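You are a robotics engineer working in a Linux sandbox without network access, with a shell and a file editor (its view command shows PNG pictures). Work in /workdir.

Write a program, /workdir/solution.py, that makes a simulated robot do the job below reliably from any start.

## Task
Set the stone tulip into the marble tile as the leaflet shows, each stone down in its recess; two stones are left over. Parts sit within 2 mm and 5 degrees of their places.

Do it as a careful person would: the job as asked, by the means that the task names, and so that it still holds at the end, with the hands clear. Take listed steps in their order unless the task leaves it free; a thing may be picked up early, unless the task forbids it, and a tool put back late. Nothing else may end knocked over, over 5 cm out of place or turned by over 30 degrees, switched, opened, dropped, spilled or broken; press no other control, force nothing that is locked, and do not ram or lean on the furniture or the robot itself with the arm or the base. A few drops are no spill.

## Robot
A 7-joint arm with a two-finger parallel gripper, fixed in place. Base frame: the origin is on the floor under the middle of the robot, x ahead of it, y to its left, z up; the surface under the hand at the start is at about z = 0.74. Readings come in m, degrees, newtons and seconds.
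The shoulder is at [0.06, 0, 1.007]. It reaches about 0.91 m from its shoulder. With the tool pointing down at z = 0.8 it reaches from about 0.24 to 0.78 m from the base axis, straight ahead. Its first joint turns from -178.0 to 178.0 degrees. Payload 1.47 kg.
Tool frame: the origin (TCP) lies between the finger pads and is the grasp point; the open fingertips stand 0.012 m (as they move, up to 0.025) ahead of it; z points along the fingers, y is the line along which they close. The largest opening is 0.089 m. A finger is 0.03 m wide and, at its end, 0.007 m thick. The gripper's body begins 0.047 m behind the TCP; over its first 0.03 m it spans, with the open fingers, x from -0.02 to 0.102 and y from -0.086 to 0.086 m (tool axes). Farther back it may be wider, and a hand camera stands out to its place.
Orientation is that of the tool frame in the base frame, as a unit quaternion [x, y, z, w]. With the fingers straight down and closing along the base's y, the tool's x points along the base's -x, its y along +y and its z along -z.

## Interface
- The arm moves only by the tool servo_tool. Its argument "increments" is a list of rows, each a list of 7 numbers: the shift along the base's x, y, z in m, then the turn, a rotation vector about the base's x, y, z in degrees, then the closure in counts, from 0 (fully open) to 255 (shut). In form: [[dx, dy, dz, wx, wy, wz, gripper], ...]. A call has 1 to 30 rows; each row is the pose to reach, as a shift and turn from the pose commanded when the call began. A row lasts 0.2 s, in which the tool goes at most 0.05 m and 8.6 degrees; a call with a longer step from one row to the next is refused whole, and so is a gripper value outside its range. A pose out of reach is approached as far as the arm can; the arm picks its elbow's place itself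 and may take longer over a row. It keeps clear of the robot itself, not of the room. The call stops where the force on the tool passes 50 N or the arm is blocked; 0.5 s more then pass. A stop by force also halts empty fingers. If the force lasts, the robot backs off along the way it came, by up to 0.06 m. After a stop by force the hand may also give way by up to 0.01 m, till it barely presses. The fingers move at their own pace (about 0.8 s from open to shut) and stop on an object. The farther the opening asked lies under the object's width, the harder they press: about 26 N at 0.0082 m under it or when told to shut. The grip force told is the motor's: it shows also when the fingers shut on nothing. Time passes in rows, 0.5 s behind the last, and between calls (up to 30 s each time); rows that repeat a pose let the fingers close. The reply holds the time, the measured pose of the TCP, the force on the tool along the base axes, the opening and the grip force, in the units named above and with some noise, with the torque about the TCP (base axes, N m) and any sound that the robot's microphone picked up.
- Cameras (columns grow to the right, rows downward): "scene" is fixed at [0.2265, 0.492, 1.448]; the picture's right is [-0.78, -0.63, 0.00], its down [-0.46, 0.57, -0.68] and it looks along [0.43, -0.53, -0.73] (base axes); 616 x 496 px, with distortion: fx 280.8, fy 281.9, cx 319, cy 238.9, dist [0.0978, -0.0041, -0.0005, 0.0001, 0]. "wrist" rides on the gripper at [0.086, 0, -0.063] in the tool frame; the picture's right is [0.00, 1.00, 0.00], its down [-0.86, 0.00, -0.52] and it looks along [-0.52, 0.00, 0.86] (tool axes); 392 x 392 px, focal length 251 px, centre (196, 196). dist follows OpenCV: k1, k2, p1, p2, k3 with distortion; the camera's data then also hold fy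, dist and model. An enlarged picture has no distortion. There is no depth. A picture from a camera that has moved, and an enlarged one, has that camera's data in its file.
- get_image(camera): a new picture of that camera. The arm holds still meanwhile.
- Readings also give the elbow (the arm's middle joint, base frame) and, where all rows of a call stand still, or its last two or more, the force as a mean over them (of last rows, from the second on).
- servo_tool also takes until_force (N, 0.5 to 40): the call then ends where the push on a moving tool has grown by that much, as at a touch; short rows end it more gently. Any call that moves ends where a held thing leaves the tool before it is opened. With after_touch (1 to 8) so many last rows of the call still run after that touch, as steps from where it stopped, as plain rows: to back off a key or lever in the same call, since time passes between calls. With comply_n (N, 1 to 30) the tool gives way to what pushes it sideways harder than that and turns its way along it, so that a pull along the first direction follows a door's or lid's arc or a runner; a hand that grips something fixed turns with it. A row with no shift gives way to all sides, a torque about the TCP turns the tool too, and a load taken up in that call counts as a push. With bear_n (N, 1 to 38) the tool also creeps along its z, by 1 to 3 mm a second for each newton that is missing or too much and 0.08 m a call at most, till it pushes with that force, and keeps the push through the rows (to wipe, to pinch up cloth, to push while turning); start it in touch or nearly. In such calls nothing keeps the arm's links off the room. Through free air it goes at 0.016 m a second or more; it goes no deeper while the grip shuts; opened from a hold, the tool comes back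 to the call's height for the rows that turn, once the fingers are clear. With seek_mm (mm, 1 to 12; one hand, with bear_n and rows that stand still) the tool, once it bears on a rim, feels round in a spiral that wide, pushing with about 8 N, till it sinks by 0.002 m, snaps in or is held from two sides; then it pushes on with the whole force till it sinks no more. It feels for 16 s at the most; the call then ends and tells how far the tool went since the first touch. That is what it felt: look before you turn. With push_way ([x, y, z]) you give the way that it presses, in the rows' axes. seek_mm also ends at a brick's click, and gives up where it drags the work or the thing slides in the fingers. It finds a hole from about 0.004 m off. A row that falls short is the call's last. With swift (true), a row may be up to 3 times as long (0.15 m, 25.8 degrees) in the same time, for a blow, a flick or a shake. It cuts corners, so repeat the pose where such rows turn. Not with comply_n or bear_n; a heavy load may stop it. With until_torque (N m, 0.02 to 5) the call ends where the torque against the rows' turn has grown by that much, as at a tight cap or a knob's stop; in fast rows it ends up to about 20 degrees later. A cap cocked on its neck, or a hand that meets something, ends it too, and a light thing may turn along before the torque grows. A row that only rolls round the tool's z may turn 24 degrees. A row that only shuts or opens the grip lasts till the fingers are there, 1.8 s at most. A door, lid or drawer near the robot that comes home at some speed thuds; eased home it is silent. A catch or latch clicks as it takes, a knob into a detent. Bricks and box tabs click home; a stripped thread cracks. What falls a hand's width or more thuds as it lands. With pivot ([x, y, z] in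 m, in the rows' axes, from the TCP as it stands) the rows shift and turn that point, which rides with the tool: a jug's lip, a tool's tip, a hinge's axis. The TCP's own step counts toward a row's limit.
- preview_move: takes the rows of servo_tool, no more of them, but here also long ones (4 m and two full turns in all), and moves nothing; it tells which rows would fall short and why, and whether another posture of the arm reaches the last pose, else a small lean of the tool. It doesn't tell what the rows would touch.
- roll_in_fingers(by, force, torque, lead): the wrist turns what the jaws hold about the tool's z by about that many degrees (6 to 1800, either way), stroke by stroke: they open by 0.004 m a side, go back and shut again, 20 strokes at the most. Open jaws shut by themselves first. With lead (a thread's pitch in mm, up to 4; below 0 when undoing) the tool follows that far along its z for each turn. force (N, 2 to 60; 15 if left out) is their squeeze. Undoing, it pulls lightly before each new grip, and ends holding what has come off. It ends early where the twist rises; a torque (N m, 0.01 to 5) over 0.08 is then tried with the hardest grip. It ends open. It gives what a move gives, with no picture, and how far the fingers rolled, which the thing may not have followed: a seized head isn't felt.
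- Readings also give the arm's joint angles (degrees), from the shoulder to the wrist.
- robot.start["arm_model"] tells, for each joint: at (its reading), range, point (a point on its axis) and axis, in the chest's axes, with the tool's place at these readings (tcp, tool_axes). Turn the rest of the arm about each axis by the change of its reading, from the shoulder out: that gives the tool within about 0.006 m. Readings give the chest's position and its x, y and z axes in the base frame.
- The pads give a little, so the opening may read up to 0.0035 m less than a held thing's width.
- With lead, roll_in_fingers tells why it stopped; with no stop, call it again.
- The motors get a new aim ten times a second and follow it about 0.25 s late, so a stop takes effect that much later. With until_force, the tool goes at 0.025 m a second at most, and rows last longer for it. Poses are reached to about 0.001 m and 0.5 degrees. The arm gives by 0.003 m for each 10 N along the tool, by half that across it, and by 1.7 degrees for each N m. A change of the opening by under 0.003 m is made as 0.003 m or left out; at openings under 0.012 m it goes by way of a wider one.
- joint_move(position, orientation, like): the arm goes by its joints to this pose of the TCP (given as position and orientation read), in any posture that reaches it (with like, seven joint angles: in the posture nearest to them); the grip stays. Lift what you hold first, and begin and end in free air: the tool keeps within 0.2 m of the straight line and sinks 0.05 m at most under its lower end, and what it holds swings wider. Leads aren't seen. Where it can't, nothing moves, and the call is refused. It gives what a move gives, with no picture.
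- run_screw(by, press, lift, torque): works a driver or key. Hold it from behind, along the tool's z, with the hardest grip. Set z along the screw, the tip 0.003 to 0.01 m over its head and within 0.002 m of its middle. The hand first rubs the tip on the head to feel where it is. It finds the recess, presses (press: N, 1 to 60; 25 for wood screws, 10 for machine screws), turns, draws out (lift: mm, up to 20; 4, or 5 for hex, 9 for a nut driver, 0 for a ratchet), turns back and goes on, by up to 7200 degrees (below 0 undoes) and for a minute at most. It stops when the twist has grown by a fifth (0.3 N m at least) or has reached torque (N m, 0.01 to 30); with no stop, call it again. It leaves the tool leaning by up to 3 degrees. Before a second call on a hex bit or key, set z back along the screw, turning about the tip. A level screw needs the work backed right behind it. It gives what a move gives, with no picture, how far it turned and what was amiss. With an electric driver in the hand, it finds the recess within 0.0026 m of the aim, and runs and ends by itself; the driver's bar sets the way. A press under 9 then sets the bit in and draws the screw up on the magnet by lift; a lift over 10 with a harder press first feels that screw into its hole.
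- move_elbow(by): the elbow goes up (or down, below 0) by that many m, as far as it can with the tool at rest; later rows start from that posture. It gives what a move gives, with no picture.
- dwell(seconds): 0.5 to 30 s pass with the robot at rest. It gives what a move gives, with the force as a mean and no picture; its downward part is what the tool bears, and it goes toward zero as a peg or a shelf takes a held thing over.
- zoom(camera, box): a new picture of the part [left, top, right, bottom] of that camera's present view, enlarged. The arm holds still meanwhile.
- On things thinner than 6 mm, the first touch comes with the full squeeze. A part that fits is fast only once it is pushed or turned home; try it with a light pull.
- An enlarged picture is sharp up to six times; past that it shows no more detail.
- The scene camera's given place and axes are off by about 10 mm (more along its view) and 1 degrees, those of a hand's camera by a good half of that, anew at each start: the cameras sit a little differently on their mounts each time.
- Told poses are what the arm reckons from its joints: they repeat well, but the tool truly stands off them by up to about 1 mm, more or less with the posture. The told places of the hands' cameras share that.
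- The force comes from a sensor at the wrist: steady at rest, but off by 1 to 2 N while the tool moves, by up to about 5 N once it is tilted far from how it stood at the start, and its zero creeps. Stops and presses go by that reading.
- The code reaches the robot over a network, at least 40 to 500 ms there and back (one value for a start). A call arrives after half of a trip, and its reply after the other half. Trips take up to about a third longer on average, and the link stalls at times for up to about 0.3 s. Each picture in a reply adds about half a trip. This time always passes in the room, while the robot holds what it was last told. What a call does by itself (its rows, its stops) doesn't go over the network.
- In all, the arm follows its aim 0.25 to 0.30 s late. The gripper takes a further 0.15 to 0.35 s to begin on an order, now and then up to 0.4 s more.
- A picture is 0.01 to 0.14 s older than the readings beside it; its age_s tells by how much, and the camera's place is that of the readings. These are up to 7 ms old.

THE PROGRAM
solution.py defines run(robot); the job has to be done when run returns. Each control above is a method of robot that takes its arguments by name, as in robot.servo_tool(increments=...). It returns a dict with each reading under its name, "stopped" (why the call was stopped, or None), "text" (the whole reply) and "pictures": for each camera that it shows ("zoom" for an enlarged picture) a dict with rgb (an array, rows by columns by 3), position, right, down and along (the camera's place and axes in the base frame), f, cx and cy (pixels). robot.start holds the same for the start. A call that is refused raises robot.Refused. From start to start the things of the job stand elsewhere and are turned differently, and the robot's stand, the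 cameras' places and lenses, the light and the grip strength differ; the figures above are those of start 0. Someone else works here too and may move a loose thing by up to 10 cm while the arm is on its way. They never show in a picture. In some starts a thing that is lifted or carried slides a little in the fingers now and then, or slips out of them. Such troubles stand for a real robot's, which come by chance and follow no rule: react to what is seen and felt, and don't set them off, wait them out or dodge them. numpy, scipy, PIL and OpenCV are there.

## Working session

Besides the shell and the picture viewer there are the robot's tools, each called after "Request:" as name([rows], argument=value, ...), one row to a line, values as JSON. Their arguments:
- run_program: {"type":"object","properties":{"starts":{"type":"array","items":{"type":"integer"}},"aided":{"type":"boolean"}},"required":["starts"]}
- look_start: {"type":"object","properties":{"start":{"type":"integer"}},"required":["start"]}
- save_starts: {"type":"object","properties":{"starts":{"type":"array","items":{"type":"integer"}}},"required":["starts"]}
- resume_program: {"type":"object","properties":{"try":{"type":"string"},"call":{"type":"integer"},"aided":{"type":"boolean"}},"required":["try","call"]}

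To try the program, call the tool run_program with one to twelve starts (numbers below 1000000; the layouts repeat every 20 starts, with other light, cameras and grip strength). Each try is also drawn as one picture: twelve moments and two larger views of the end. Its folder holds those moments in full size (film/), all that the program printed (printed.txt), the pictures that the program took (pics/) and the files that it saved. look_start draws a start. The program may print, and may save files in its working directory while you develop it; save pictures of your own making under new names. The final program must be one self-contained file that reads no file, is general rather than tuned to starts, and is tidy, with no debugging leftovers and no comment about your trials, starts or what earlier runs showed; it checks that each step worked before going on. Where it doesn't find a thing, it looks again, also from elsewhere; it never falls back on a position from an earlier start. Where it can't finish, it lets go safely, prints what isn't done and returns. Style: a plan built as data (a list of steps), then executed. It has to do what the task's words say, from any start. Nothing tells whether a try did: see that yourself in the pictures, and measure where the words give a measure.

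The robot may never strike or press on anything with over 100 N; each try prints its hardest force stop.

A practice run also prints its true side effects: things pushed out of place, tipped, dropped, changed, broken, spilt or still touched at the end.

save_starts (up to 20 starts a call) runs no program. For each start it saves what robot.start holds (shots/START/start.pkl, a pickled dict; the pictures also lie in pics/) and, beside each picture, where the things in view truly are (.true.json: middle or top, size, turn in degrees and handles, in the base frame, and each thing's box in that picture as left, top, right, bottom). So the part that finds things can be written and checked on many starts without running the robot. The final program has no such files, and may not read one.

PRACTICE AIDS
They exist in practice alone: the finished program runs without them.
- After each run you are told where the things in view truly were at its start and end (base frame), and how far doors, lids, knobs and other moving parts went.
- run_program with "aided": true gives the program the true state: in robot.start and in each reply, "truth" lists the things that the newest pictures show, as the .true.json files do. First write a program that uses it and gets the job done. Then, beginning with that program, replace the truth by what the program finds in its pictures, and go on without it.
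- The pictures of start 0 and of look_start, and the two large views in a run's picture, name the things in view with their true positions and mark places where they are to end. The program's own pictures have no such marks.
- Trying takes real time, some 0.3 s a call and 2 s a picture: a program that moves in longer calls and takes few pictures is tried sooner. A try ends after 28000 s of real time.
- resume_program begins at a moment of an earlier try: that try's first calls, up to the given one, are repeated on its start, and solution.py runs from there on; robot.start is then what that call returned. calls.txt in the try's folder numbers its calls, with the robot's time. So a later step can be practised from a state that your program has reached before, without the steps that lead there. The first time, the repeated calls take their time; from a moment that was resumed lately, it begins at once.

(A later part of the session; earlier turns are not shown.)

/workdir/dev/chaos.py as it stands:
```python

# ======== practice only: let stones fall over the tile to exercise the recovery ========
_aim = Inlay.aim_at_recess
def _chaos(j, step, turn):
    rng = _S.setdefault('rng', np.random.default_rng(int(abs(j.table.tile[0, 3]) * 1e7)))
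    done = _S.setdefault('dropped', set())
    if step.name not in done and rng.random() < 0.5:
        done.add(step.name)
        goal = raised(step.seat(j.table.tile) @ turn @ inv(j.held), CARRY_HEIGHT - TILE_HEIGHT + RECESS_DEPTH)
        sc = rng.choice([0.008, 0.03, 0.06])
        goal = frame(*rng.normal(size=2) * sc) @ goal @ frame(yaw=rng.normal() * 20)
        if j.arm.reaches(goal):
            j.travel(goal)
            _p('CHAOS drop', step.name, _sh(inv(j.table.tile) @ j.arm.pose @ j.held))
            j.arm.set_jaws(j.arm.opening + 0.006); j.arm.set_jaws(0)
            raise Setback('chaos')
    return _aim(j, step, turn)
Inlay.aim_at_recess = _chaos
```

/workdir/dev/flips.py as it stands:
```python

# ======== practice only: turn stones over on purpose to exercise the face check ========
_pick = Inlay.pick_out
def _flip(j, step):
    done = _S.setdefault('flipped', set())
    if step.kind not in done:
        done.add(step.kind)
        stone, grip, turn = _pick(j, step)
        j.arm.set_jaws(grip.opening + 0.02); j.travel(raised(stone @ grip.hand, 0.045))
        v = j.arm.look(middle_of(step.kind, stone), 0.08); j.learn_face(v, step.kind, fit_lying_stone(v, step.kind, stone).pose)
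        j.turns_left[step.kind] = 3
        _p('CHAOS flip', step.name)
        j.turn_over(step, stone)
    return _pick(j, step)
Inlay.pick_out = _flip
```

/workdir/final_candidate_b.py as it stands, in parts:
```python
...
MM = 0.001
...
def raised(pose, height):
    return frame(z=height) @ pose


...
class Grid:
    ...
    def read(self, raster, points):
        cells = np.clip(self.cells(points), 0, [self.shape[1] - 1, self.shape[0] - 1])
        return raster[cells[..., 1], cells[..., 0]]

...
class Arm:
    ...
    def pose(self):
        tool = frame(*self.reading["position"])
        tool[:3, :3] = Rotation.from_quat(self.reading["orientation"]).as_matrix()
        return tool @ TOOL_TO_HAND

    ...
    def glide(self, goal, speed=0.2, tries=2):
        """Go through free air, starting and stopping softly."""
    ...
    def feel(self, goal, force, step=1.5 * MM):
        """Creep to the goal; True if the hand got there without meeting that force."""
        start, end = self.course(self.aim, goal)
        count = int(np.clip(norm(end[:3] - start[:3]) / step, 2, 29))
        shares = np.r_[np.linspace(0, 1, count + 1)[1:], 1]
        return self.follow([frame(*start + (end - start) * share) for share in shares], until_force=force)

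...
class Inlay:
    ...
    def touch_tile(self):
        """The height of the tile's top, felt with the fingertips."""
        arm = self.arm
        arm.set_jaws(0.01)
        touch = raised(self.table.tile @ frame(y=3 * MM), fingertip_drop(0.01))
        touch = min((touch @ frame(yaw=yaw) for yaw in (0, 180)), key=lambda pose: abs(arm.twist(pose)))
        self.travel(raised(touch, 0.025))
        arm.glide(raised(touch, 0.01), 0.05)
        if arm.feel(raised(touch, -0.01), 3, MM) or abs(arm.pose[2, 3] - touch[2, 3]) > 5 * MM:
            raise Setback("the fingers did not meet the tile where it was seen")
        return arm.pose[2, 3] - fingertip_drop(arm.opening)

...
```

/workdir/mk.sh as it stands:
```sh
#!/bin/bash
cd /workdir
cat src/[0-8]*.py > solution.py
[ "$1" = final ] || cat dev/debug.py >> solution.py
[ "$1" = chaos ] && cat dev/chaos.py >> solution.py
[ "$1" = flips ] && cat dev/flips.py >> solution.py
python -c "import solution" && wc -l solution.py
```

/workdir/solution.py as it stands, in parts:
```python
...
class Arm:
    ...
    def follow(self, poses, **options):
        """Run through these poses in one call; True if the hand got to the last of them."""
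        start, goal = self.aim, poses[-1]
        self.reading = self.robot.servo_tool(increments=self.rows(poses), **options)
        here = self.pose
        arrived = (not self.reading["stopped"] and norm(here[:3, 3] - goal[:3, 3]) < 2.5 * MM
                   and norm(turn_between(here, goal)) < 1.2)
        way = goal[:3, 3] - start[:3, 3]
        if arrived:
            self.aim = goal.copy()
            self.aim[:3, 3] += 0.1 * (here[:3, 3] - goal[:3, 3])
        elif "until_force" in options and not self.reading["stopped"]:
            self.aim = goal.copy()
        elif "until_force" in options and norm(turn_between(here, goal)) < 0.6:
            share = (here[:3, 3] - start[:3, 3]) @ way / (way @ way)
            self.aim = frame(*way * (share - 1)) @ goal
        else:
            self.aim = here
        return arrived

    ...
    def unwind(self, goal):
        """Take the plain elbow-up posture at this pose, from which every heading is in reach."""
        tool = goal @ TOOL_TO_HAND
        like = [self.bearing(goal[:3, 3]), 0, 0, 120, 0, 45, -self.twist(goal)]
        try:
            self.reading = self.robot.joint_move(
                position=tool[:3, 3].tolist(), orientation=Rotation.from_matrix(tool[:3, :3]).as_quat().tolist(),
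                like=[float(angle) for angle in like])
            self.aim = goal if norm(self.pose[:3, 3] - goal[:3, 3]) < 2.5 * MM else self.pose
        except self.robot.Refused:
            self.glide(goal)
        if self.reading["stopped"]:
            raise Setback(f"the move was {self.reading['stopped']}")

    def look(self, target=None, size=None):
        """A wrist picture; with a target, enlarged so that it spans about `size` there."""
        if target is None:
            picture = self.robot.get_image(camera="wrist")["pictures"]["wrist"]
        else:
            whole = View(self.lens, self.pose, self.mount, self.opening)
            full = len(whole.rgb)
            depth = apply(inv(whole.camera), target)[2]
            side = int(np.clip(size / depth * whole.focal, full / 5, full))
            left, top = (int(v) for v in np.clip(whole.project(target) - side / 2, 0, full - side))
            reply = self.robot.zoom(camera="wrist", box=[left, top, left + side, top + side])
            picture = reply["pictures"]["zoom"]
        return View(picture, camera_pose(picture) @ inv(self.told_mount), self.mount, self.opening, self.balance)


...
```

```bash
cd /workdir && md5sum solution.py && grep -n -i "stop\|force" runs/042_start229/calls.txt | head; awk '{print $1,$2,$4}' runs/042_start229/calls.txt | sed 's/servo_tool/s/; s/joint_move/J/; s/get_image/I/; s/zoom/Z/' | tr '\n' ';' | cut -c1-6000; ls runs/042_start229/film
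```

```text
24d1243edef16b9477a54189e4a345c3  solution.py
1 3.6 J;2 3.7 I;3 5.0 J;4 5.1 I;5 6.7 J;6 6.7 I;7 8.1 J;8 8.2 I;9 9.9 J;10 9.9 I;11 11.3 J;12 11.4 I;13 13.8 J;14 13.9 I;15 15.7 J;16 15.8 I;17 18.2 J;18 24.1 s;19 24.2 I;20 31.6 s;21 31.6 I;22 37.4 s;23 37.4 I;24 45.9 s;25 46.0 I;26 52.2 s;27 52.3 I;28 58.2 s;29 58.3 I;30 62.6 s;31 67.9 s;32 69.3 s;33 72.3 s;34 74.1 s;35 76.7 s;36 79.1 s;37 79.2 Z;38 81.8 s;39 83.1 s;40 83.2 Z;41 85.3 s;42 89.1 s;43 91.4 s;44 91.5 Z;45 93.6 s;46 98.2 s;47 98.3 I;48 98.5 Z;49 99.8 s;50 105.6 s;51 107.7 s;52 109.3 s;53 111.3 s;54 111.4 Z;55 117.6 s;56 119.6 s;57 119.7 Z;58 122.2 s;59 123.6 s;60 127.1 s;61 132.0 J;62 133.9 J;63 136.3 s;64 136.4 Z;65 138.5 s;66 142.1 s;67 144.4 s;68 144.5 Z;69 146.4 s;70 151.2 s;71 151.3 I;72 151.5 Z;73 152.8 s;74 158.6 s;75 160.7 s;76 162.3 s;77 164.5 s;78 164.6 Z;79 167.9 s;80 170.3 s;81 170.4 Z;82 173.0 s;83 178.0 s;84 178.1 Z;85 179.4 s;86 181.5 s;87 182.7 s;88 187.7 s;89 189.9 s;90 191.9 J;91 192.0 I;92 193.3 J;93 193.4 I;94 194.8 J;95 194.9 I;96 197.0 J;97 197.1 I;98 199.6 J;99 199.7 I;100 201.2 J;101 201.3 I;102 203.0 J;103 203.1 I;104 205.7 J;105 205.8 I;106 208.2 J;107 216.4 s;108 216.5 I;109 216.7 Z;110 220.8 s;111 224.6 s;112 224.7 I;113 224.9 Z;114 229.2 s;115 229.3 Z;116 231.9 s;117 235.9 s;118 236.0 Z;119 238.1 s;120 241.7 s;121 244.0 s;122 244.1 Z;123 246.0 s;124 251.4 s;125 251.5 I;126 251.7 Z;127 253.0 s;128 258.1 s;129 259.3 s;130 261.7 s;131 262.9 s;132 265.3 s;133 266.6 s;134 269.2 s;135 270.4 s;136 272.6 s;137 273.8 s;138 276.3 s;139 277.5 s;140 280.6 s;141 282.6 s;142 284.2 s;143 286.4 s;144 286.5 Z;145 290.7 s;146 293.1 s;147 293.2 Z;148 295.7 s;149 296.9 s;150 297.0 Z;151 299.1 s;152 302.7 s;153 304.8 s;154 304.9 Z;155 306.8 s;156 311.8 s;157 311.9 I;158 312.1 Z;159 313.4 s;160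 319.2 s;161 321.2 s;162 322.8 s;163 324.9 s;164 324.9 Z;165 330.9 s;166 333.4 s;167 333.4 Z;168 336.1 s;169 337.5 s;170 341.2 s;171 345.4 J;172 347.3 J;173 351.3 s;174 351.4 Z;175 353.7 s;176 357.4 s;177 359.6 s;178 359.7 Z;179 361.8 s;180 367.0 s;181 367.1 I;182 367.3 Z;183 368.6 s;184 374.3 s;185 376.1 s;186 377.8 s;187 379.8 s;188 379.9 Z;189 383.4 s;190 386.2 s;191 386.3 Z;192 389.4 s;193 390.9 s;194 390.9 Z;195 393.2 s;196 397.1 s;197 399.3 s;198 399.4 Z;199 401.5 s;200 406.9 s;201 407.0 I;202 407.2 Z;203 408.5 s;204 414.4 s;205 416.4 s;206 418.1 s;207 420.1 s;208 420.2 Z;209 423.5 s;210 426.3 s;211 426.4 Z;212 429.0 s;213 430.8 s;214 430.9 Z;215 433.2 s;216 437.1 s;217 439.3 s;218 439.4 Z;219 441.5 s;220 444.7 s;221 444.8 I;222 445.0 Z;223 446.3 s;224 451.5 s;225 452.8 s;226 455.5 s;227 456.7 s;228 459.2 s;229 460.4 s;230 463.1 s;231 464.4 s;232 467.1 s;233 468.4 s;234 471.9 s;235 473.9 s;236 475.6 s;237 477.6 s;238 477.7 Z;239 481.0 s;240 483.5 s;241 483.6 Z;242 486.0 s;243 488.7 s;244 488.8 Z;245 491.1 s;246 494.9 s;247 496.9 s;248 497.0 Z;249 499.1 s;250 504.6 s;251 504.6 I;252 504.8 Z;253 506.1 s;254 511.2 s;255 512.4 s;256 515.3 s;257 516.5 s;258 519.3 s;259 520.5 s;260 523.9 s;261 525.9 s;262 527.5 s;263 529.6 s;264 529.6 Z;265 532.6 s;266 535.0 s;267 535.1 Z;268 537.5 s;269 538.9 s;270 539.0 Z;271 541.1 s;272 544.7 s;273 547.1 s;274 547.2 Z;275 549.1 s;276 553.8 s;277 553.9 I;278 554.0 Z;279 555.3 s;280 557.6 s;281 561.6 s;282 563.6 s;283 565.9 s;284 567.7 s;285 570.7 s;286 573.0 s;287 575.1 J;288 575.2 I;289 576.6 J;290 576.7 I;291 578.2 J;292 578.3 I;293 579.8 J;294 579.9 I;295 581.5 J;296 581.6 I;297 583.8 J;298 583.9 I;299 585.2 J;300 585.3 I;301 587.4 J;302 587.5 I;303 590.0 J;304 598.1 s;305 598.1 I;306 598.3 Z;307 602.4 s;308 606.2 s;309 606.3 I;310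 606.5 Z;311 610.9 s;312 611.0 Z;313 612.4 s;314 612.5 Z;315 614.9 s;316 616.5 s;317 616.6 Z;318 618.7 s;319 622.3 s;320 624.5 s;321 624.6 Z;322 626.5 s;323 628.8 s;324 628.9 I;325 629.0 Z;326 630.3 s;327 635.5 s;328 636.8 s;329 639.4 s;330 640.6 s;331 643.3 s;332 644.5 s;333 647.2 s;334 648.5 s;335 651.8 s;336 653.8 s;337 655.4 s;338 657.5 s;339 657.6 Z;340 660.7 s;341 662.9 s;342 663.0 Z;343 664.4 s;344 668.4 s;345 669.9 J;346 673.5 s;347 673.6 Z;348 676.6 s;349 678.0 s;350 682.0 s;351 683.0 J;352 686.3 s;353 686.4 Z;354 688.5 s;355 692.1 s;356 694.1 s;357 696.0 s;358 699.5 s;359 703.6 s;360 705.6 s;361 707.1 s;362 711.5 s;363 714.4 s;364 714.5 Z;365 715.8 s;366 715.9 Z;367 718.3 s;368 720.1 s;369 720.2 Z;370 722.3 s;371 726.1 s;372 728.2 s;373 728.3 Z;374 730.2 s;375 734.8 s;376 734.9 I;377 735.0 Z;378 736.3 s;379 742.3 s;380 744.1 s;381 745.7 s;382 747.8 s;383 747.9 Z;384 752.5 s;385 757.2 s;386 759.4 s;387 759.5 I;388 759.7 Z;389 763.7 s;390 767.5 s;391 767.6 I;392 767.8 Z;
00_0s.png
01_24s.png
02_68s.png
03_91s.png
04_134s.png
05_170s.png
06_242s.png
07_307s.png
08_437s.png
09_541s.png
10_706s.png
11_768s.png
```

View /workdir/runs/042_start229/film.png

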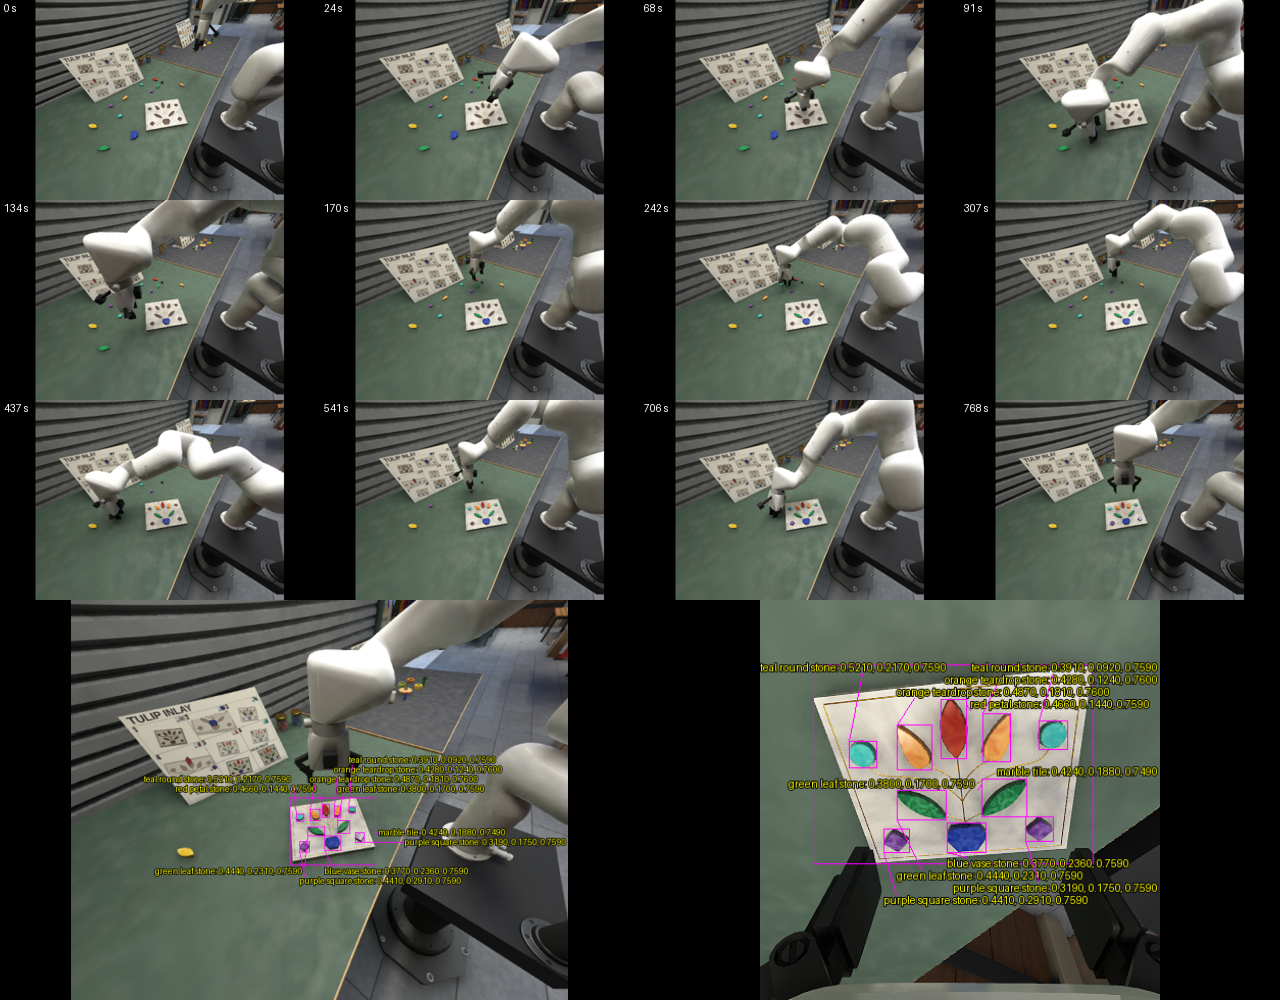

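```bash
cd /workdir && cmp solution.py final_candidate_b.py && ./mk.sh
```

```text
1680 solution.py
```

Request:
run_program(starts=[229])

```text
start 229: the program ran to its end; ended at 851 s after 435 calls; force stops 0; side effects: none; picture: runs/043_start229/film.png
truly, at the start (base frame, m): marble tile middle [0.424, 0.188, 0.749], turned -136.0 degrees; blue vase stone middle [0.485, 0.393, 0.746], turned -37.0 degrees; green leaf stone middle [0.623, -0.021, 0.746], turned -158.0 degrees; green leaf stone middle [0.563, 0.517, 0.746], turned -56.0 degrees; red petal stone middle [0.704, -0.081, 0.746], turned 95.0 degrees; orange teardrop stone middle [0.747, 0.234, 0.747], turned 3.0 degrees; orange teardrop stone middle [0.457, -0.141, 0.747], turned 75.0 degrees; teal round stone middle [0.754, 0.044, 0.746], turned -110.0 degrees; teal round stone middle [0.649, 0.355, 0.746], turned 120.0 degrees; purple square stone middle [0.771, 0.335, 0.746], turned -114.0 degrees; purple square stone middle [0.629, 0.066, 0.746], turned -64.0 degrees; black round stone middle [0.625, -0.08, 0.746], turned -90.0 degrees
truly, at the end (base frame, m): marble tile middle [0.424, 0.188, 0.749], turned -136.0 degrees; blue vase stone middle [0.377, 0.236, 0.759], turned -136.0 degrees; green leaf stone middle [0.38, 0.17, 0.759], turned 171.0 degrees; green leaf stone middle [0.443, 0.231, 0.759], turned -84.0 degrees; red petal stone middle [0.466, 0.144, 0.759], turned 44.0 degrees; orange teardrop stone middle [0.487, 0.181, 0.76], turned -112.0 degrees; orange teardrop stone middle [0.428, 0.124, 0.76], turned -161.0 degrees; teal round stone middle [0.391, 0.091, 0.759], turned -158.0 degrees; teal round stone middle [0.522, 0.217, 0.759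], turned 111.0 degrees; purple square stone middle [0.32, 0.176, 0.759], turned 179.0 degrees; purple square stone middle [0.441, 0.292, 0.759], turned -91.0 degrees
```

```bash
cd /workdir && d=$(ls -d runs/*_start229 | tail -1); echo $d; grep -n "stop \|Setback\|STEP\|PRESS" $d/printed.txt | cut -c1-190
```

```text
runs/043_start229
12:[  69.2]   stop stopped in row 12: the force on the tool changed by as much as was ask err [ 0.7 -0.2 10.4] F [0.3, 0.0, 0.1] w 0.0096 
15:[  69.2] STEP vase
22:Setback: the blue vase stone sits askew in the jaws.
23:[ 103.2]   stop stopped in row 17: the force on the tool changed by as much as was ask err [-0.3 -0.1 13.9] F [0.1, -0.4, 0.1] w 0.0439 
36:[ 142.5]   stop SHORT err [ 0.4  2.1 -1.6] F [0.2, -0.3, -0.2] w 0.0888 [14.3, -5.7, 17.0, 131.3, 2.1, 53.9, -76.9]
41:[ 151.9] STEP vase
50:[ 184.2]   stop stopped in row 26: the force on the tool changed by as much as was ask err [-0.1 -0.   8.1] F [-0.2, -0.3, 0.4] w 0.036 
52:[ 189.9] STEP left leaf
61:[ 230.0]   stop stopped in row 27: the force on the tool changed by as much as was ask err [0.1 0.3 8.1] F [-0.5, -0.3, 0.9] w 0.0199 
63:[ 235.7] STEP right leaf
70:[ 270.1]   stop stopped in row 23: the force on the tool changed by as much as was ask err [ 0.   0.3 11.8] F [-0.4, -0.4, 0.4] w 0.0199 
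71:[ 274.5]   stop stopped in row 13: the force on the tool changed by as much as was ask err [-0.3  0.4  8.1] F [0.0, 0.1, 0.9] w 0.0199 
73:[ 280.2] STEP middle petal
80:[ 313.4]   stop stopped in row 26: the force on the tool changed by as much as was ask err [ 0.2 -0.1  7.9] F [-0.6, -0.3, 0.9] w 0.024 
82:[ 319.1] STEP left teardrop
92:[ 367.7]   stop stopped in row 26: the force on the tool changed by as much as was ask err [-0.4  0.1  8.9] F [-0.3, -0.4, 0.6] w 0.0221 
94:[ 373.4] STEP right teardrop
101:[ 406.2]   stop stopped in row 23: the force on the tool changed by as much as was ask err [-0.1  0.2 11. ] F [0.0, -0.3, -0.1] w 0.0221 
102:[ 410.4]   stop stopped in row 12: the force on the tool changed by as much as was ask err [-0.5  0.2  8.8] F [-0.2, 0.0, 0.7] w 0.0221 
104:[ 416.1] STEP left round
107:Setback: the jaws closed to 0 mm, not on the teal round stone.
125:[ 479.2] STEP left round
134:[ 518.8]   stop stopped in row 24: the force on the tool changed by as much as was ask err [-0.3  0.4 11.3] F [-0.4, -0.5, 0.1] w 0.0236 
135:[ 523.8]   stop stopped in row 16: the force on the tool changed by as much as was ask err [0.4 0.4 8. ] F [-0.2, -0.7, 0.6] w 0.0236 
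137:[ 529.9] STEP right round
144:[ 566.8]   stop stopped in row 22: the force on the tool changed by as much as was ask err [-0.4 -0.2 11.1] F [-1.5, -0.4, 2.0] w 0.0236 
145:[ 571.4]   stop stopped in row 14: the force on the tool changed by as much as was ask err [-0.4 -0.1  7.4] F [-0.3, -0.5, 0.4] w 0.0236 
147:[ 577.1] STEP left square
152:[ 601.5]   stop stopped in row 18: the held thing left the tool; the commanded pose is err [ 1.8 -2.3  0.2] F [-0.5, -0.6, 0.4] w 0.0 [15.9, 16.6, 21.6, 125.4, -10.1, 39.5, -43.7]
153:Setback: the move was stopped in row 18: the held thing left the tool; the commanded pose is now the measured one.
171:[ 645.8] STEP left square
176:[ 695.0]   stop stopped in row 18: the force on the tool changed by as much as was ask err [ 0.1 -0.2 11.6] F [-0.3, -0.5, 0.7] w 0.0221 
186:[ 730.0]   stop stopped in row 23: the force on the tool changed by as much as was ask err [ 0.4  0.2 12.3] F [-1.0, -1.0, 1.5] w 0.0221 
187:[ 734.4]   stop stopped in row 13: the force on the tool changed by as much as was ask err [ 0.1 -0.1  7.8] F [-0.4, -0.7, 0.8] w 0.0221 
189:[ 740.1] STEP right square
201:[ 786.6]   stop stopped in row 18: the force on the tool changed by as much as was ask err [ 0.1  0.1 11.3] F [-0.5, -1.1, 0.9] w 0.0221 
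211:[ 824.7]   stop stopped in row 25: the force on the tool changed by as much as was ask err [-0.1 -0.   8.7] F [-0.4, -0.6, 0.8] w 0.0221 
```

```bash
cd /workdir && cat > solution.py <<'E'
def run(robot):
    s = robot.start
    print({k: s.get(k) for k in ("t", "position", "orientation", "width", "ft_force", "joint angles", "stopped")})
E
head -3 runs/042_start229/calls.txt; tail -3 runs/042_start229/calls.txt
```

```text
1 3.6 s joint_move
2 3.7 s get_image
3 5.0 s joint_move
390 767.5 s servo_tool
391 767.6 s get_image
392 767.8 s zoom
```

Request:
resume_program(try="042_start229", call=286)

```text
start 229: the program ran to its end; ended at 573 s after 0 calls; force stops 1, the hardest at 50 N; side effects: none; picture: runs/044_start229/film.png
truly, at the start (base frame, m): marble tile middle [0.424, 0.188, 0.749], turned -136.0 degrees; blue vase stone middle [0.485, 0.393, 0.746], turned -37.0 degrees; green leaf stone middle [0.623, -0.021, 0.746], turned -158.0 degrees; green leaf stone middle [0.563, 0.517, 0.746], turned -56.0 degrees; red petal stone middle [0.704, -0.081, 0.746], turned 95.0 degrees; orange teardrop stone middle [0.747, 0.234, 0.747], turned 3.0 degrees; orange teardrop stone middle [0.457, -0.141, 0.747], turned 75.0 degrees; teal round stone middle [0.754, 0.044, 0.746], turned -110.0 degrees; teal round stone middle [0.649, 0.355, 0.746], turned 120.0 degrees; purple square stone middle [0.771, 0.335, 0.746], turned -114.0 degrees; purple square stone middle [0.629, 0.066, 0.746], turned -64.0 degrees; black round stone middle [0.625, -0.08, 0.746], turned -90.0 degrees
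truly, at the end (base frame, m): marble tile middle [0.424, 0.188, 0.749], turned -136.0 degrees; blue vase stone middle [0.377, 0.236, 0.759], turned -136.0 degrees; green leaf stone middle [0.38, 0.17, 0.759], turned 172.0 degrees; green leaf stone middle [0.444, 0.231, 0.759], turned -84.0 degrees; red petal stone middle [0.466, 0.144, 0.759], turned 44.0 degrees; orange teardrop stone middle [0.487, 0.181, 0.76], turned -112.0 degrees; orange teardrop stone middle [0.428, 0.124, 0.76], turned -160.0 degrees; teal round stone middle [0.391, 0.092, 0.759], turned -158.0 degrees; teal round stone middle [0.521, 0.217, 0.759], turned 111.0 degrees; purple square stone middle [0.771, 0.335, 0.746], turned -114.0 degrees; purple square stone middle [0.511, 0.364, 0.746], turned -1.0 degrees; yellow petal stone middle [0.72, 0.48, 0.746], turned -75.0 degrees
{'t': 573.0, 'position': [0.4646, 0.3268, 1.0003], 'orientation': [0.943, 0.333, 0.001, -0.001], 'width': 0.0888, 'ft_force': [-0.3, -0.7, 0.2], 'joint angles': [39.1, 8.5, -0.2, 101.1, 0.1, 70.4, 0.0], 'stopped': None}
```

Request:
resume_program(try="042_start229", call=278)

```text
start 229: the program ran to its end; ended at 554 s after 0 calls; force stops 1, the hardest at 50 N; side effects: wj inlay square2 is still touched; picture: runs/045_start229/film.png
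truly, at the start (base frame, m): marble tile middle [0.424, 0.188, 0.749], turned -136.0 degrees; blue vase stone middle [0.485, 0.393, 0.746], turned -37.0 degrees; green leaf stone middle [0.623, -0.021, 0.746], turned -158.0 degrees; green leaf stone middle [0.563, 0.517, 0.746], turned -56.0 degrees; red petal stone middle [0.704, -0.081, 0.746], turned 95.0 degrees; orange teardrop stone middle [0.747, 0.234, 0.747], turned 3.0 degrees; orange teardrop stone middle [0.457, -0.141, 0.747], turned 75.0 degrees; teal round stone middle [0.754, 0.044, 0.746], turned -110.0 degrees; teal round stone middle [0.649, 0.355, 0.746], turned 120.0 degrees; purple square stone middle [0.771, 0.335, 0.746], turned -114.0 degrees; purple square stone middle [0.629, 0.066, 0.746], turned -64.0 degrees; black round stone middle [0.625, -0.08, 0.746], turned -90.0 degrees
truly, at the end (base frame, m): marble tile middle [0.424, 0.188, 0.749], turned -136.0 degrees; blue vase stone middle [0.377, 0.236, 0.759], turned -136.0 degrees; green leaf stone middle [0.38, 0.17, 0.759], turned 172.0 degrees; green leaf stone middle [0.444, 0.231, 0.759], turned -84.0 degrees; red petal stone middle [0.466, 0.144, 0.759], turned 44.0 degrees; orange teardrop stone middle [0.428, 0.124, 0.76], turned -160.0 degrees; teal round stone middle [0.391, 0.092, 0.759], turned -158.0 degrees; teal round stone middle [0.521, 0.217, 0.759], turned 111.0 degrees; purple square stone middle [0.771, 0.335, 0.746], turned -114.0 degrees; purple square stone middle [0.442, 0.292, 0.784], turned -1.0 degrees; yellow petal stone middle [0.72, 0.48, 0.746], turned -75.0 degrees
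{'t': 554.0, 'position': [0.4424, 0.2919, 0.8111], 'orientation': [0.716, 0.698, -0.002, 0.0], 'width': 0.0221, 'ft_force': [-0.2, -0.5, 0.0], 'joint angles': [32.1, 15.8, 5.4, 125.1, -2.3, 39.5, -49.6], 'stopped': None}
```

Request:
resume_program(try="042_start229", call=144)

```text
start 229: the program ran to its end; ended at 287 s after 0 calls; force stops 1, the hardest at 50 N; side effects: none; picture: runs/046_start229/film.png
truly, at the start (base frame, m): marble tile middle [0.424, 0.188, 0.749], turned -136.0 degrees; blue vase stone middle [0.485, 0.393, 0.746], turned -37.0 degrees; green leaf stone middle [0.623, -0.021, 0.746], turned -158.0 degrees; green leaf stone middle [0.563, 0.517, 0.746], turned -56.0 degrees; red petal stone middle [0.704, -0.081, 0.746], turned 95.0 degrees; orange teardrop stone middle [0.747, 0.234, 0.747], turned 3.0 degrees; orange teardrop stone middle [0.457, -0.141, 0.747], turned 75.0 degrees; teal round stone middle [0.754, 0.044, 0.746], turned -110.0 degrees; teal round stone middle [0.649, 0.355, 0.746], turned 120.0 degrees; purple square stone middle [0.771, 0.335, 0.746], turned -114.0 degrees; purple square stone middle [0.629, 0.066, 0.746], turned -64.0 degrees; black round stone middle [0.625, -0.08, 0.746], turned -90.0 degrees
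truly, at the end (base frame, m): marble tile middle [0.424, 0.188, 0.749], turned -136.0 degrees; blue vase stone middle [0.377, 0.236, 0.759], turned -136.0 degrees; green leaf stone middle [0.38, 0.17, 0.759], turned 172.0 degrees; green leaf stone middle [0.444, 0.231, 0.759], turned -84.0 degrees; red petal stone middle [0.704, -0.081, 0.746], turned 95.0 degrees; orange teardrop stone middle [0.747, 0.234, 0.747], turned 3.0 degrees; teal round stone middle [0.754, 0.044, 0.746], turned -110.0 degrees; teal round stone middle [0.649, 0.355, 0.746], turned 120.0 degrees; purple square stone middle [0.771, 0.335, 0.746], turned -114.0 degrees; purple square stone middle [0.629, 0.066, 0.746], turned -64.0 degrees; black round stone middle [0.625, -0.08, 0.746], turned -90.0 degrees
{'t': 286.5, 'position': [0.3797, 0.1687, 0.8248], 'orientation': [0.759, 0.651, 0.001, 0.0], 'width': 0.0404, 'ft_force': [0.0, 0.0, -0.2], 'joint angles': [-19.1, -8.8, 48.0, 150.0, 11.2, 36.3, -61.7], 'stopped': None}
```

Request:
resume_program(try="042_start229", call=126)

```text
start 229: the program ran to its end; ended at 252 s after 0 calls; force stops 1, the hardest at 50 N; side effects: wj inlay leaf1 is still touched; picture: runs/047_start229/film.png
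truly, at the start (base frame, m): marble tile middle [0.424, 0.188, 0.749], turned -136.0 degrees; blue vase stone middle [0.485, 0.393, 0.746], turned -37.0 degrees; green leaf stone middle [0.623, -0.021, 0.746], turned -158.0 degrees; green leaf stone middle [0.563, 0.517, 0.746], turned -56.0 degrees; red petal stone middle [0.704, -0.081, 0.746], turned 95.0 degrees; orange teardrop stone middle [0.747, 0.234, 0.747], turned 3.0 degrees; orange teardrop stone middle [0.457, -0.141, 0.747], turned 75.0 degrees; teal round stone middle [0.754, 0.044, 0.746], turned -110.0 degrees; teal round stone middle [0.649, 0.355, 0.746], turned 120.0 degrees; purple square stone middle [0.771, 0.335, 0.746], turned -114.0 degrees; purple square stone middle [0.629, 0.066, 0.746], turned -64.0 degrees; black round stone middle [0.625, -0.08, 0.746], turned -90.0 degrees
truly, at the end (base frame, m): marble tile middle [0.424, 0.188, 0.749], turned -136.0 degrees; blue vase stone middle [0.377, 0.236, 0.759], turned -136.0 degrees; green leaf stone middle [0.381, 0.17, 0.786], turned 172.0 degrees; green leaf stone middle [0.444, 0.231, 0.759], turned -84.0 degrees; red petal stone middle [0.704, -0.081, 0.746], turned 95.0 degrees; orange teardrop stone middle [0.747, 0.234, 0.747], turned 3.0 degrees; teal round stone middle [0.754, 0.044, 0.746], turned -110.0 degrees; teal round stone middle [0.649, 0.355, 0.746], turned 120.0 degrees; purple square stone middle [0.771, 0.335, 0.746], turned -114.0 degrees; purple square stone middle [0.629, 0.066, 0.746], turned -64.0 degrees; black round stone middle [0.625, -0.08, 0.746], turned -90.0 degrees
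{'t': 251.7, 'position': [0.3812, 0.1685, 0.8117], 'orientation': [0.759, 0.651, 0.002, 0.001], 'width': 0.0199, 'ft_force': [0.0, -0.4, -0.4], 'joint angles': [-21.2, -5.6, 49.8, 150.5, 7.8, 33.1, -59.3], 'stopped': None}
```

Request:
resume_program(try="042_start229", call=64)

```text
start 229: the program ran to its end; ended at 136 s after 0 calls; force stops 1, the hardest at 50 N; side effects: none; picture: runs/048_start229/film.png
truly, at the start (base frame, m): marble tile middle [0.424, 0.188, 0.749], turned -136.0 degrees; blue vase stone middle [0.485, 0.393, 0.746], turned -37.0 degrees; green leaf stone middle [0.623, -0.021, 0.746], turned -158.0 degrees; green leaf stone middle [0.563, 0.517, 0.746], turned -56.0 degrees; red petal stone middle [0.704, -0.081, 0.746], turned 95.0 degrees; orange teardrop stone middle [0.747, 0.234, 0.747], turned 3.0 degrees; orange teardrop stone middle [0.457, -0.141, 0.747], turned 75.0 degrees; teal round stone middle [0.754, 0.044, 0.746], turned -110.0 degrees; teal round stone middle [0.649, 0.355, 0.746], turned 120.0 degrees; purple square stone middle [0.771, 0.335, 0.746], turned -114.0 degrees; purple square stone middle [0.629, 0.066, 0.746], turned -64.0 degrees; black round stone middle [0.625, -0.08, 0.746], turned -90.0 degrees
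truly, at the end (base frame, m): marble tile middle [0.424, 0.188, 0.749], turned -136.0 degrees; blue vase stone middle [0.377, 0.236, 0.759], turned -136.0 degrees; green leaf stone middle [0.563, 0.517, 0.746], turned -56.0 degrees; orange teardrop stone middle [0.747, 0.234, 0.747], turned 3.0 degrees; orange teardrop stone middle [0.457, -0.141, 0.747], turned 75.0 degrees; teal round stone middle [0.649, 0.355, 0.746], turned 120.0 degrees; purple square stone middle [0.771, 0.335, 0.746], turned -114.0 degrees
{'t': 136.4, 'position': [0.5612, 0.5146, 0.8175], 'orientation': [0.955, 0.293, 0.033, -0.01], 'width': 0.0499, 'ft_force': [0.4, -0.2, -0.1], 'joint angles': [45.3, 59.5, 1.4, 51.8, -2.2, 65.0, 12.7], 'stopped': None}
```

Request:
resume_program(try="042_start229", call=60)

```text
start 229: the program ran to its end; ended at 127 s after 0 calls; force stops 1, the hardest at 50 N; side effects: none; picture: runs/049_start229/film.png
truly, at the start (base frame, m): marble tile middle [0.424, 0.188, 0.749], turned -136.0 degrees; blue vase stone middle [0.485, 0.393, 0.746], turned -37.0 degrees; green leaf stone middle [0.623, -0.021, 0.746], turned -158.0 degrees; green leaf stone middle [0.563, 0.517, 0.746], turned -56.0 degrees; red petal stone middle [0.704, -0.081, 0.746], turned 95.0 degrees; orange teardrop stone middle [0.747, 0.234, 0.747], turned 3.0 degrees; orange teardrop stone middle [0.457, -0.141, 0.747], turned 75.0 degrees; teal round stone middle [0.754, 0.044, 0.746], turned -110.0 degrees; teal round stone middle [0.649, 0.355, 0.746], turned 120.0 degrees; purple square stone middle [0.771, 0.335, 0.746], turned -114.0 degrees; purple square stone middle [0.629, 0.066, 0.746], turned -64.0 degrees; black round stone middle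 [0.625, -0.08, 0.746], turned -90.0 degrees
truly, at the end (base frame, m): marble tile middle [0.424, 0.188, 0.749], turned -136.0 degrees; blue vase stone middle [0.377, 0.236, 0.759], turned -136.0 degrees; green leaf stone middle [0.623, -0.021, 0.746], turned -158.0 degrees; green leaf stone middle [0.563, 0.517, 0.746], turned -56.0 degrees; red petal stone middle [0.704, -0.081, 0.746], turned 95.0 degrees; orange teardrop stone middle [0.457, -0.141, 0.747], turned 75.0 degrees; teal round stone middle [0.649, 0.355, 0.746], turned 120.0 degrees; purple square stone middle [0.771, 0.335, 0.746], turned -114.0 degrees; purple square stone middle [0.629, 0.066, 0.746], turned -64.0 degrees; yellow petal stone middle [0.72, 0.48, 0.746], turned -75.0 degrees
{'t': 127.1, 'position': [0.4271, 0.3679, 1.0002], 'orientation': [0.924, 0.384, 0.0, 0.001], 'width': 0.0499, 'ft_force': [-0.1, -0.3, -0.1], 'joint angles': [57.5, 52.1, -41.3, 41.1, -148.6, -94.2, 166.6], 'stopped': None}
```

Request:
resume_program(try="042_start229", call=57)

```text
start 229: the program ran to its end; ended at 120 s after 0 calls; force stops 1, the hardest at 50 N; side effects: none; picture: runs/050_start229/film.png
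truly, at the start (base frame, m): marble tile middle [0.424, 0.188, 0.749], turned -136.0 degrees; blue vase stone middle [0.485, 0.393, 0.746], turned -37.0 degrees; green leaf stone middle [0.623, -0.021, 0.746], turned -158.0 degrees; green leaf stone middle [0.563, 0.517, 0.746], turned -56.0 degrees; red petal stone middle [0.704, -0.081, 0.746], turned 95.0 degrees; orange teardrop stone middle [0.747, 0.234, 0.747], turned 3.0 degrees; orange teardrop stone middle [0.457, -0.141, 0.747], turned 75.0 degrees; teal round stone middle [0.754, 0.044, 0.746], turned -110.0 degrees; teal round stone middle [0.649, 0.355, 0.746], turned 120.0 degrees; purple square stone middle [0.771, 0.335, 0.746], turned -114.0 degrees; purple square stone middle [0.629, 0.066, 0.746], turned -64.0 degrees; black round stone middle [0.625, -0.08, 0.746], turned -90.0 degrees
truly, at the end (base frame, m): marble tile middle [0.424, 0.188, 0.749], turned -136.0 degrees; blue vase stone middle [0.377, 0.236, 0.759], turned -136.0 degrees; green leaf stone middle [0.623, -0.021, 0.746], turned -158.0 degrees; green leaf stone middle [0.563, 0.517, 0.746], turned -56.0 degrees; orange teardrop stone middle [0.457, -0.141, 0.747], turned 75.0 degrees; teal round stone middle [0.649, 0.355, 0.746], turned 120.0 degrees; purple square stone middle [0.771, 0.335, 0.746], turned -114.0 degrees; yellow petal stone middle [0.72, 0.48, 0.746], turned -75.0 degrees
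{'t': 119.7, 'position': [0.5161, 0.4572, 0.8132], 'orientation': [0.835, 0.352, 0.39, -0.161], 'width': 0.0888, 'ft_force': [0.4, -0.5, -0.2], 'joint angles': [21.1, 36.7, 22.4, 103.3, -152.4, 8.6, 138.4], 'stopped': None}
```

Request:
resume_program(try="042_start229", call=50)

```text
start 229: the program ran to its end; ended at 106 s after 0 calls; force stops 1, the hardest at 50 N; side effects: wj inlay vase is still touched; picture: runs/051_start229/film.png
truly, at the start (base frame, m): marble tile middle [0.424, 0.188, 0.749], turned -136.0 degrees; blue vase stone middle [0.485, 0.393, 0.746], turned -37.0 degrees; green leaf stone middle [0.623, -0.021, 0.746], turned -158.0 degrees; green leaf stone middle [0.563, 0.517, 0.746], turned -56.0 degrees; red petal stone middle [0.704, -0.081, 0.746], turned 95.0 degrees; orange teardrop stone middle [0.747, 0.234, 0.747], turned 3.0 degrees; orange teardrop stone middle [0.457, -0.141, 0.747], turned 75.0 degrees; teal round stone middle [0.754, 0.044, 0.746], turned -110.0 degrees; teal round stone middle [0.649, 0.355, 0.746], turned 120.0 degrees; purple square stone middle [0.771, 0.335, 0.746], turned -114.0 degrees; purple square stone middle [0.629, 0.066, 0.746], turned -64.0 degrees; black round stone middle [0.625, -0.08, 0.746], turned -90.0 degrees
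truly, at the end (base frame, m): marble tile middle [0.424, 0.188, 0.749], turned -136.0 degrees; blue vase stone middle [0.377, 0.236, 0.76], turned -136.0 degrees; green leaf stone middle [0.563, 0.517, 0.746], turned -56.0 degrees; red petal stone middle [0.704, -0.081, 0.746], turned 95.0 degrees; orange teardrop stone middle [0.747, 0.234, 0.747], turned 3.0 degrees; teal round stone middle [0.754, 0.044, 0.746], turned -110.0 degrees; teal round stone middle [0.649, 0.355, 0.746], turned 120.0 degrees; purple square stone middle [0.771, 0.335, 0.746], turned -114.0 degrees; purple square stone middle [0.629, 0.066, 0.746], turned -64.0 degrees; yellow petal stone middle [0.72, 0.48, 0.746], turned -75.0 degrees
{'t': 105.6, 'position': [0.3799, 0.2331, 0.7829], 'orientation': [0.92, -0.391, -0.002, -0.002], 'width': 0.0439, 'ft_force': [0.0, -0.6, 0.5], 'joint angles': [24.5, 6.8, 11.1, 144.4, -2.0, 29.0, 83.5], 'stopped': "stopped in row 26: the force on the tool changed by as much as was asked; the commanded pose now lies on the row's line, as far along as the tool got"}
```

Request:
resume_program(try="042_start229", call=43)

```text
start 229: the program ran to its end; ended at 91 s after 0 calls; force stops 1, the hardest at 50 N; side effects: wj inlay vase is still touched; picture: runs/052_start229/film.png
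truly, at the start (base frame, m): marble tile middle [0.424, 0.188, 0.749], turned -136.0 degrees; blue vase stone middle [0.485, 0.393, 0.746], turned -37.0 degrees; green leaf stone middle [0.623, -0.021, 0.746], turned -158.0 degrees; green leaf stone middle [0.563, 0.517, 0.746], turned -56.0 degrees; red petal stone middle [0.704, -0.081, 0.746], turned 95.0 degrees; orange teardrop stone middle [0.747, 0.234, 0.747], turned 3.0 degrees; orange teardrop stone middle [0.457, -0.141, 0.747], turned 75.0 degrees; teal round stone middle [0.754, 0.044, 0.746], turned -110.0 degrees; teal round stone middle [0.649, 0.355, 0.746], turned 120.0 degrees; purple square stone middle [0.771, 0.335, 0.746], turned -114.0 degrees; purple square stone middle [0.629, 0.066, 0.746], turned -64.0 degrees; black round stone middle [0.625, -0.08, 0.746], turned -90.0 degrees
truly, at the end (base frame, m): marble tile middle [0.424, 0.188, 0.749], turned -136.0 degrees; blue vase stone middle [0.485, 0.393, 0.747], turned -37.0 degrees; green leaf stone middle [0.623, -0.021, 0.746], turned -158.0 degrees; green leaf stone middle [0.563, 0.517, 0.746], turned -56.0 degrees; red petal stone middle [0.704, -0.081, 0.746], turned 95.0 degrees; orange teardrop stone middle [0.457, -0.141, 0.747], turned 75.0 degrees; purple square stone middle [0.629, 0.066, 0.746], turned -64.0 degrees; yellow petal stone middle [0.72, 0.48, 0.746], turned -75.0 degrees
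{'t': 91.4, 'position': [0.4875, 0.395, 0.7701], 'orientation': [0.897, 0.442, 0.0, 0.001], 'width': 0.0439, 'ft_force': [0.2, -0.2, 0.0], 'joint angles': [23.6, 38.4, 22.1, 100.2, -19.4, 45.2, 2.6], 'stopped': None}
```

Request:
resume_program(try="042_start229", call=33)

```text
start 229: the program ran to its end; ended at 72 s after 0 calls; force stops 1, the hardest at 50 N; side effects: wj inlay tile is still touched; picture: runs/053_start229/film.png
truly, at the start (base frame, m): marble tile middle [0.424, 0.188, 0.749], turned -136.0 degrees; blue vase stone middle [0.485, 0.393, 0.746], turned -37.0 degrees; green leaf stone middle [0.623, -0.021, 0.746], turned -158.0 degrees; green leaf stone middle [0.563, 0.517, 0.746], turned -56.0 degrees; red petal stone middle [0.704, -0.081, 0.746], turned 95.0 degrees; orange teardrop stone middle [0.747, 0.234, 0.747], turned 3.0 degrees; orange teardrop stone middle [0.457, -0.141, 0.747], turned 75.0 degrees; teal round stone middle [0.754, 0.044, 0.746], turned -110.0 degrees; teal round stone middle [0.649, 0.355, 0.746], turned 120.0 degrees; purple square stone middle [0.771, 0.335, 0.746], turned -114.0 degrees; purple square stone middle [0.629, 0.066, 0.746], turned -64.0 degrees; black round stone middle [0.625, -0.08, 0.746], turned -90.0 degrees
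truly, at the end (base frame, m): marble tile middle [0.424, 0.188, 0.749], turned -136.0 degrees; blue vase stone middle [0.485, 0.393, 0.746], turned -37.0 degrees; green leaf stone middle [0.563, 0.517, 0.746], turned -56.0 degrees; red petal stone middle [0.704, -0.081, 0.746], turned 95.0 degrees; orange teardrop stone middle [0.747, 0.234, 0.747], turned 3.0 degrees; teal round stone middle [0.754, 0.044, 0.746], turned -110.0 degrees; teal round stone middle [0.649, 0.355, 0.746], turned 120.0 degrees; purple square stone middle [0.771, 0.335, 0.746], turned -114.0 degrees; purple square stone middle [0.629, 0.066, 0.746], turned -64.0 degrees; yellow petal stone middle [0.72, 0.48, 0.746], turned -75.0 degrees
{'t': 72.3, 'position': [0.4279, 0.1839, 0.783], 'orientation': [0.928, 0.371, -0.001, 0.0], 'width': 0.0096, 'ft_force': [-0.3, -1.6, 3.6], 'joint angles': [4.5, 9.6, 21.4, 141.1, -7.1, 30.2, -11.8], 'stopped': 'stopped in row 13: the force on the tool passed its limit at 50 N (the readings are from after the stop); the commanded pose is now the measured one'}
```

```bash
cd /workdir && cat > solution.py <<'E'
import numpy as np
def run(robot):
    r = robot.start
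    top = np.array(r["position"]); g = int(round(255 * (1 - 0.01 / 0.0887)))
    print(top, r["ft_force"])
    for step in [1.0] * 12 + [0.4] * 8:
        n = 20 if step == 1 else 29
        pre = 0.0 if step == 1 else -0.005
        if pre:
            robot.servo_tool(increments=[[0, 0, pre, 0, 0, 0, g]] * 3)
        r = robot.servo_tool(increments=[[0, 0, -step * 0.001 * min(k + 1, n), 0, 0, 0, g] for k in range(n + 1)], until_force=3)
        print(step, r["position"], r["ft_force"], (r["stopped"] or "")[11:75])
        d = top - np.array(r["position"])
        robot.servo_tool(increments=[[0, 0, float(d[2]) * s, 0, 0, 0, g] for s in (.3, .7, 1, 1, 1)])
E
```

```text
(no output)
```

Request:
resume_program(try="042_start229", call=32)

```text
start 229: the program ran to its end; ended at 176 s after 48 calls; force stops 0; side effects: none; picture: runs/054_start229/film.png
truly, at the start (base frame, m): marble tile middle [0.424, 0.188, 0.749], turned -136.0 degrees; blue vase stone middle [0.485, 0.393, 0.746], turned -37.0 degrees; green leaf stone middle [0.623, -0.021, 0.746], turned -158.0 degrees; green leaf stone middle [0.563, 0.517, 0.746], turned -56.0 degrees; red petal stone middle [0.704, -0.081, 0.746], turned 95.0 degrees; orange teardrop stone middle [0.747, 0.234, 0.747], turned 3.0 degrees; orange teardrop stone middle [0.457, -0.141, 0.747], turned 75.0 degrees; teal round stone middle [0.754, 0.044, 0.746], turned -110.0 degrees; teal round stone middle [0.649, 0.355, 0.746], turned 120.0 degrees; purple square stone middle [0.771, 0.335, 0.746], turned -114.0 degrees; purple square stone middle [0.629, 0.066, 0.746], turned -64.0 degrees; black round stone middle [0.625, -0.08, 0.746], turned -90.0 degrees
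truly, at the end (base frame, m): marble tile middle [0.424, 0.188, 0.749], turned -136.0 degrees; blue vase stone middle [0.485, 0.393, 0.746], turned -37.0 degrees; green leaf stone middle [0.563, 0.517, 0.746], turned -56.0 degrees; red petal stone middle [0.704, -0.081, 0.746], turned 95.0 degrees; orange teardrop stone middle [0.747, 0.234, 0.747], turned 3.0 degrees; teal round stone middle [0.754, 0.044, 0.746], turned -110.0 degrees; teal round stone middle [0.649, 0.355, 0.746], turned 120.0 degrees; purple square stone middle [0.771, 0.335, 0.746], turned -114.0 degrees; purple square stone middle [0.629, 0.066, 0.746], turned -64.0 degrees; yellow petal stone middle [0.72, 0.48, 0.746], turned -75.0 degrees
[0.4272 0.1839 0.7926] [0.0, -0.1, 0.2]
1.0 [0.4273, 0.184, 0.7832] [0.2, -0.2, -0.1] row 12: the force on the tool changed by as much as was asked; t
1.0 [0.4275, 0.184, 0.7833] [0.2, -0.1, 0.0] row 12: the force on the tool changed by as much as was asked; t
1.0 [0.4274, 0.1839, 0.7834] [0.1, -0.2, 0.2] row 12: the force on the tool changed by as much as was asked; t
1.0 [0.4275, 0.184, 0.7833] [0.0, -0.2, 0.3] row 11: the force on the tool changed by as much as was asked; t
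1.0 [0.4274, 0.184, 0.7831] [0.2, -0.4, 0.7] row 12: the force on the tool changed by as much as was asked; t
1.0 [0.4277, 0.1839, 0.7831] [0.2, -0.4, 0.5] row 13: the force on the tool changed by as much as was asked; t
1.0 [0.4275, 0.1839, 0.7832] [0.3, -0.4, 0.1] row 12: the force on the tool changed by as much as was asked; t
1.0 [0.4276, 0.184, 0.7832] [0.0, -0.2, -0.2] row 13: the force on the tool changed by as much as was asked; t
1.0 [0.4276, 0.1837, 0.7831] [0.0, -0.6, 0.5] row 12: the force on the tool changed by as much as was asked; t
1.0 [0.4273, 0.1839, 0.7832] [0.1, -0.2, 0.0] row 12: the force on the tool changed by as much as was asked; t
1.0 [0.4274, 0.1837, 0.7833] [0.1, -0.5, 0.2] row 12: the force on the tool changed by as much as was asked; t
1.0 [0.4277, 0.1837, 0.7834] [0.2, -0.4, -0.1] row 12: the force on the tool changed by as much as was asked; t
0.4 [0.4273, 0.184, 0.7833] [0.3, -0.3, 0.1] row 14: the force on the tool changed by as much as was asked; t
0.4 [0.4275, 0.184, 0.783] [0.0, -0.2, 0.2] row 14: the force on the tool changed by as much as was asked; t
0.4 [0.4274, 0.1838, 0.7832] [0.0, -0.1, 0.1] row 17: the force on the tool changed by as much as was asked; t
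0.4 [0.4272, 0.184, 0.7834] [0.0, -0.1, -0.1] row 14: the force on the tool changed by as much as was asked; t
0.4 [0.4275, 0.1838, 0.7831] [0.0, -0.2, 0.0] row 14: the force on the tool changed by as much as was asked; t
0.4 [0.4276, 0.1838, 0.7832] [-0.1, -0.2, 0.2] row 15: the force on the tool changed by as much as was asked; t
0.4 [0.4273, 0.1836, 0.7832] [-0.2, -0.2, -0.1] row 14: the force on the tool changed by as much as was asked; t
0.4 [0.4271, 0.1837, 0.7831] [-0.3, -0.2, 0.4] row 15: the force on the tool changed by as much as was asked; t
```

```bash
cd /workdir && python - <<'E'
p='src/5_job.py'
s=open(p).read()
old='''        arm.glide(raised(touch, 0.01), 0.05)
        if arm.feel(raised(touch, -0.01), 3, MM) or abs(arm.pose[2, 3] - touch[2, 3]) > 5 * MM:
'''
new='''        arm.glide(raised(touch, 8 * MM), 0.03)
        if arm.feel(raised(touch, -6 * MM), 3, 0.5 * MM) or abs(arm.pose[2, 3] - touch[2, 3]) > 5 * MM:
'''
assert old in s
open(p,'w').write(s.replace(old,new))
E
./mk.sh final && diff solution.py final_candidate_b.py; awk 'length>120' solution.py; cp solution.py final_candidate_c.py; md5sum solution.py
```

```text
1603 solution.py
1212,1213c1212,1213
<         arm.glide(raised(touch, 8 * MM), 0.03)
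<         if arm.feel(raised(touch, -6 * MM), 3, 0.5 * MM) or abs(arm.pose[2, 3] - touch[2, 3]) > 5 * MM:
---
>         arm.glide(raised(touch, 0.01), 0.05)
>         if arm.feel(raised(touch, -0.01), 3, MM) or abs(arm.pose[2, 3] - touch[2, 3]) > 5 * MM:
bef0b825d697657cb4b294e08604256e  solution.py
```

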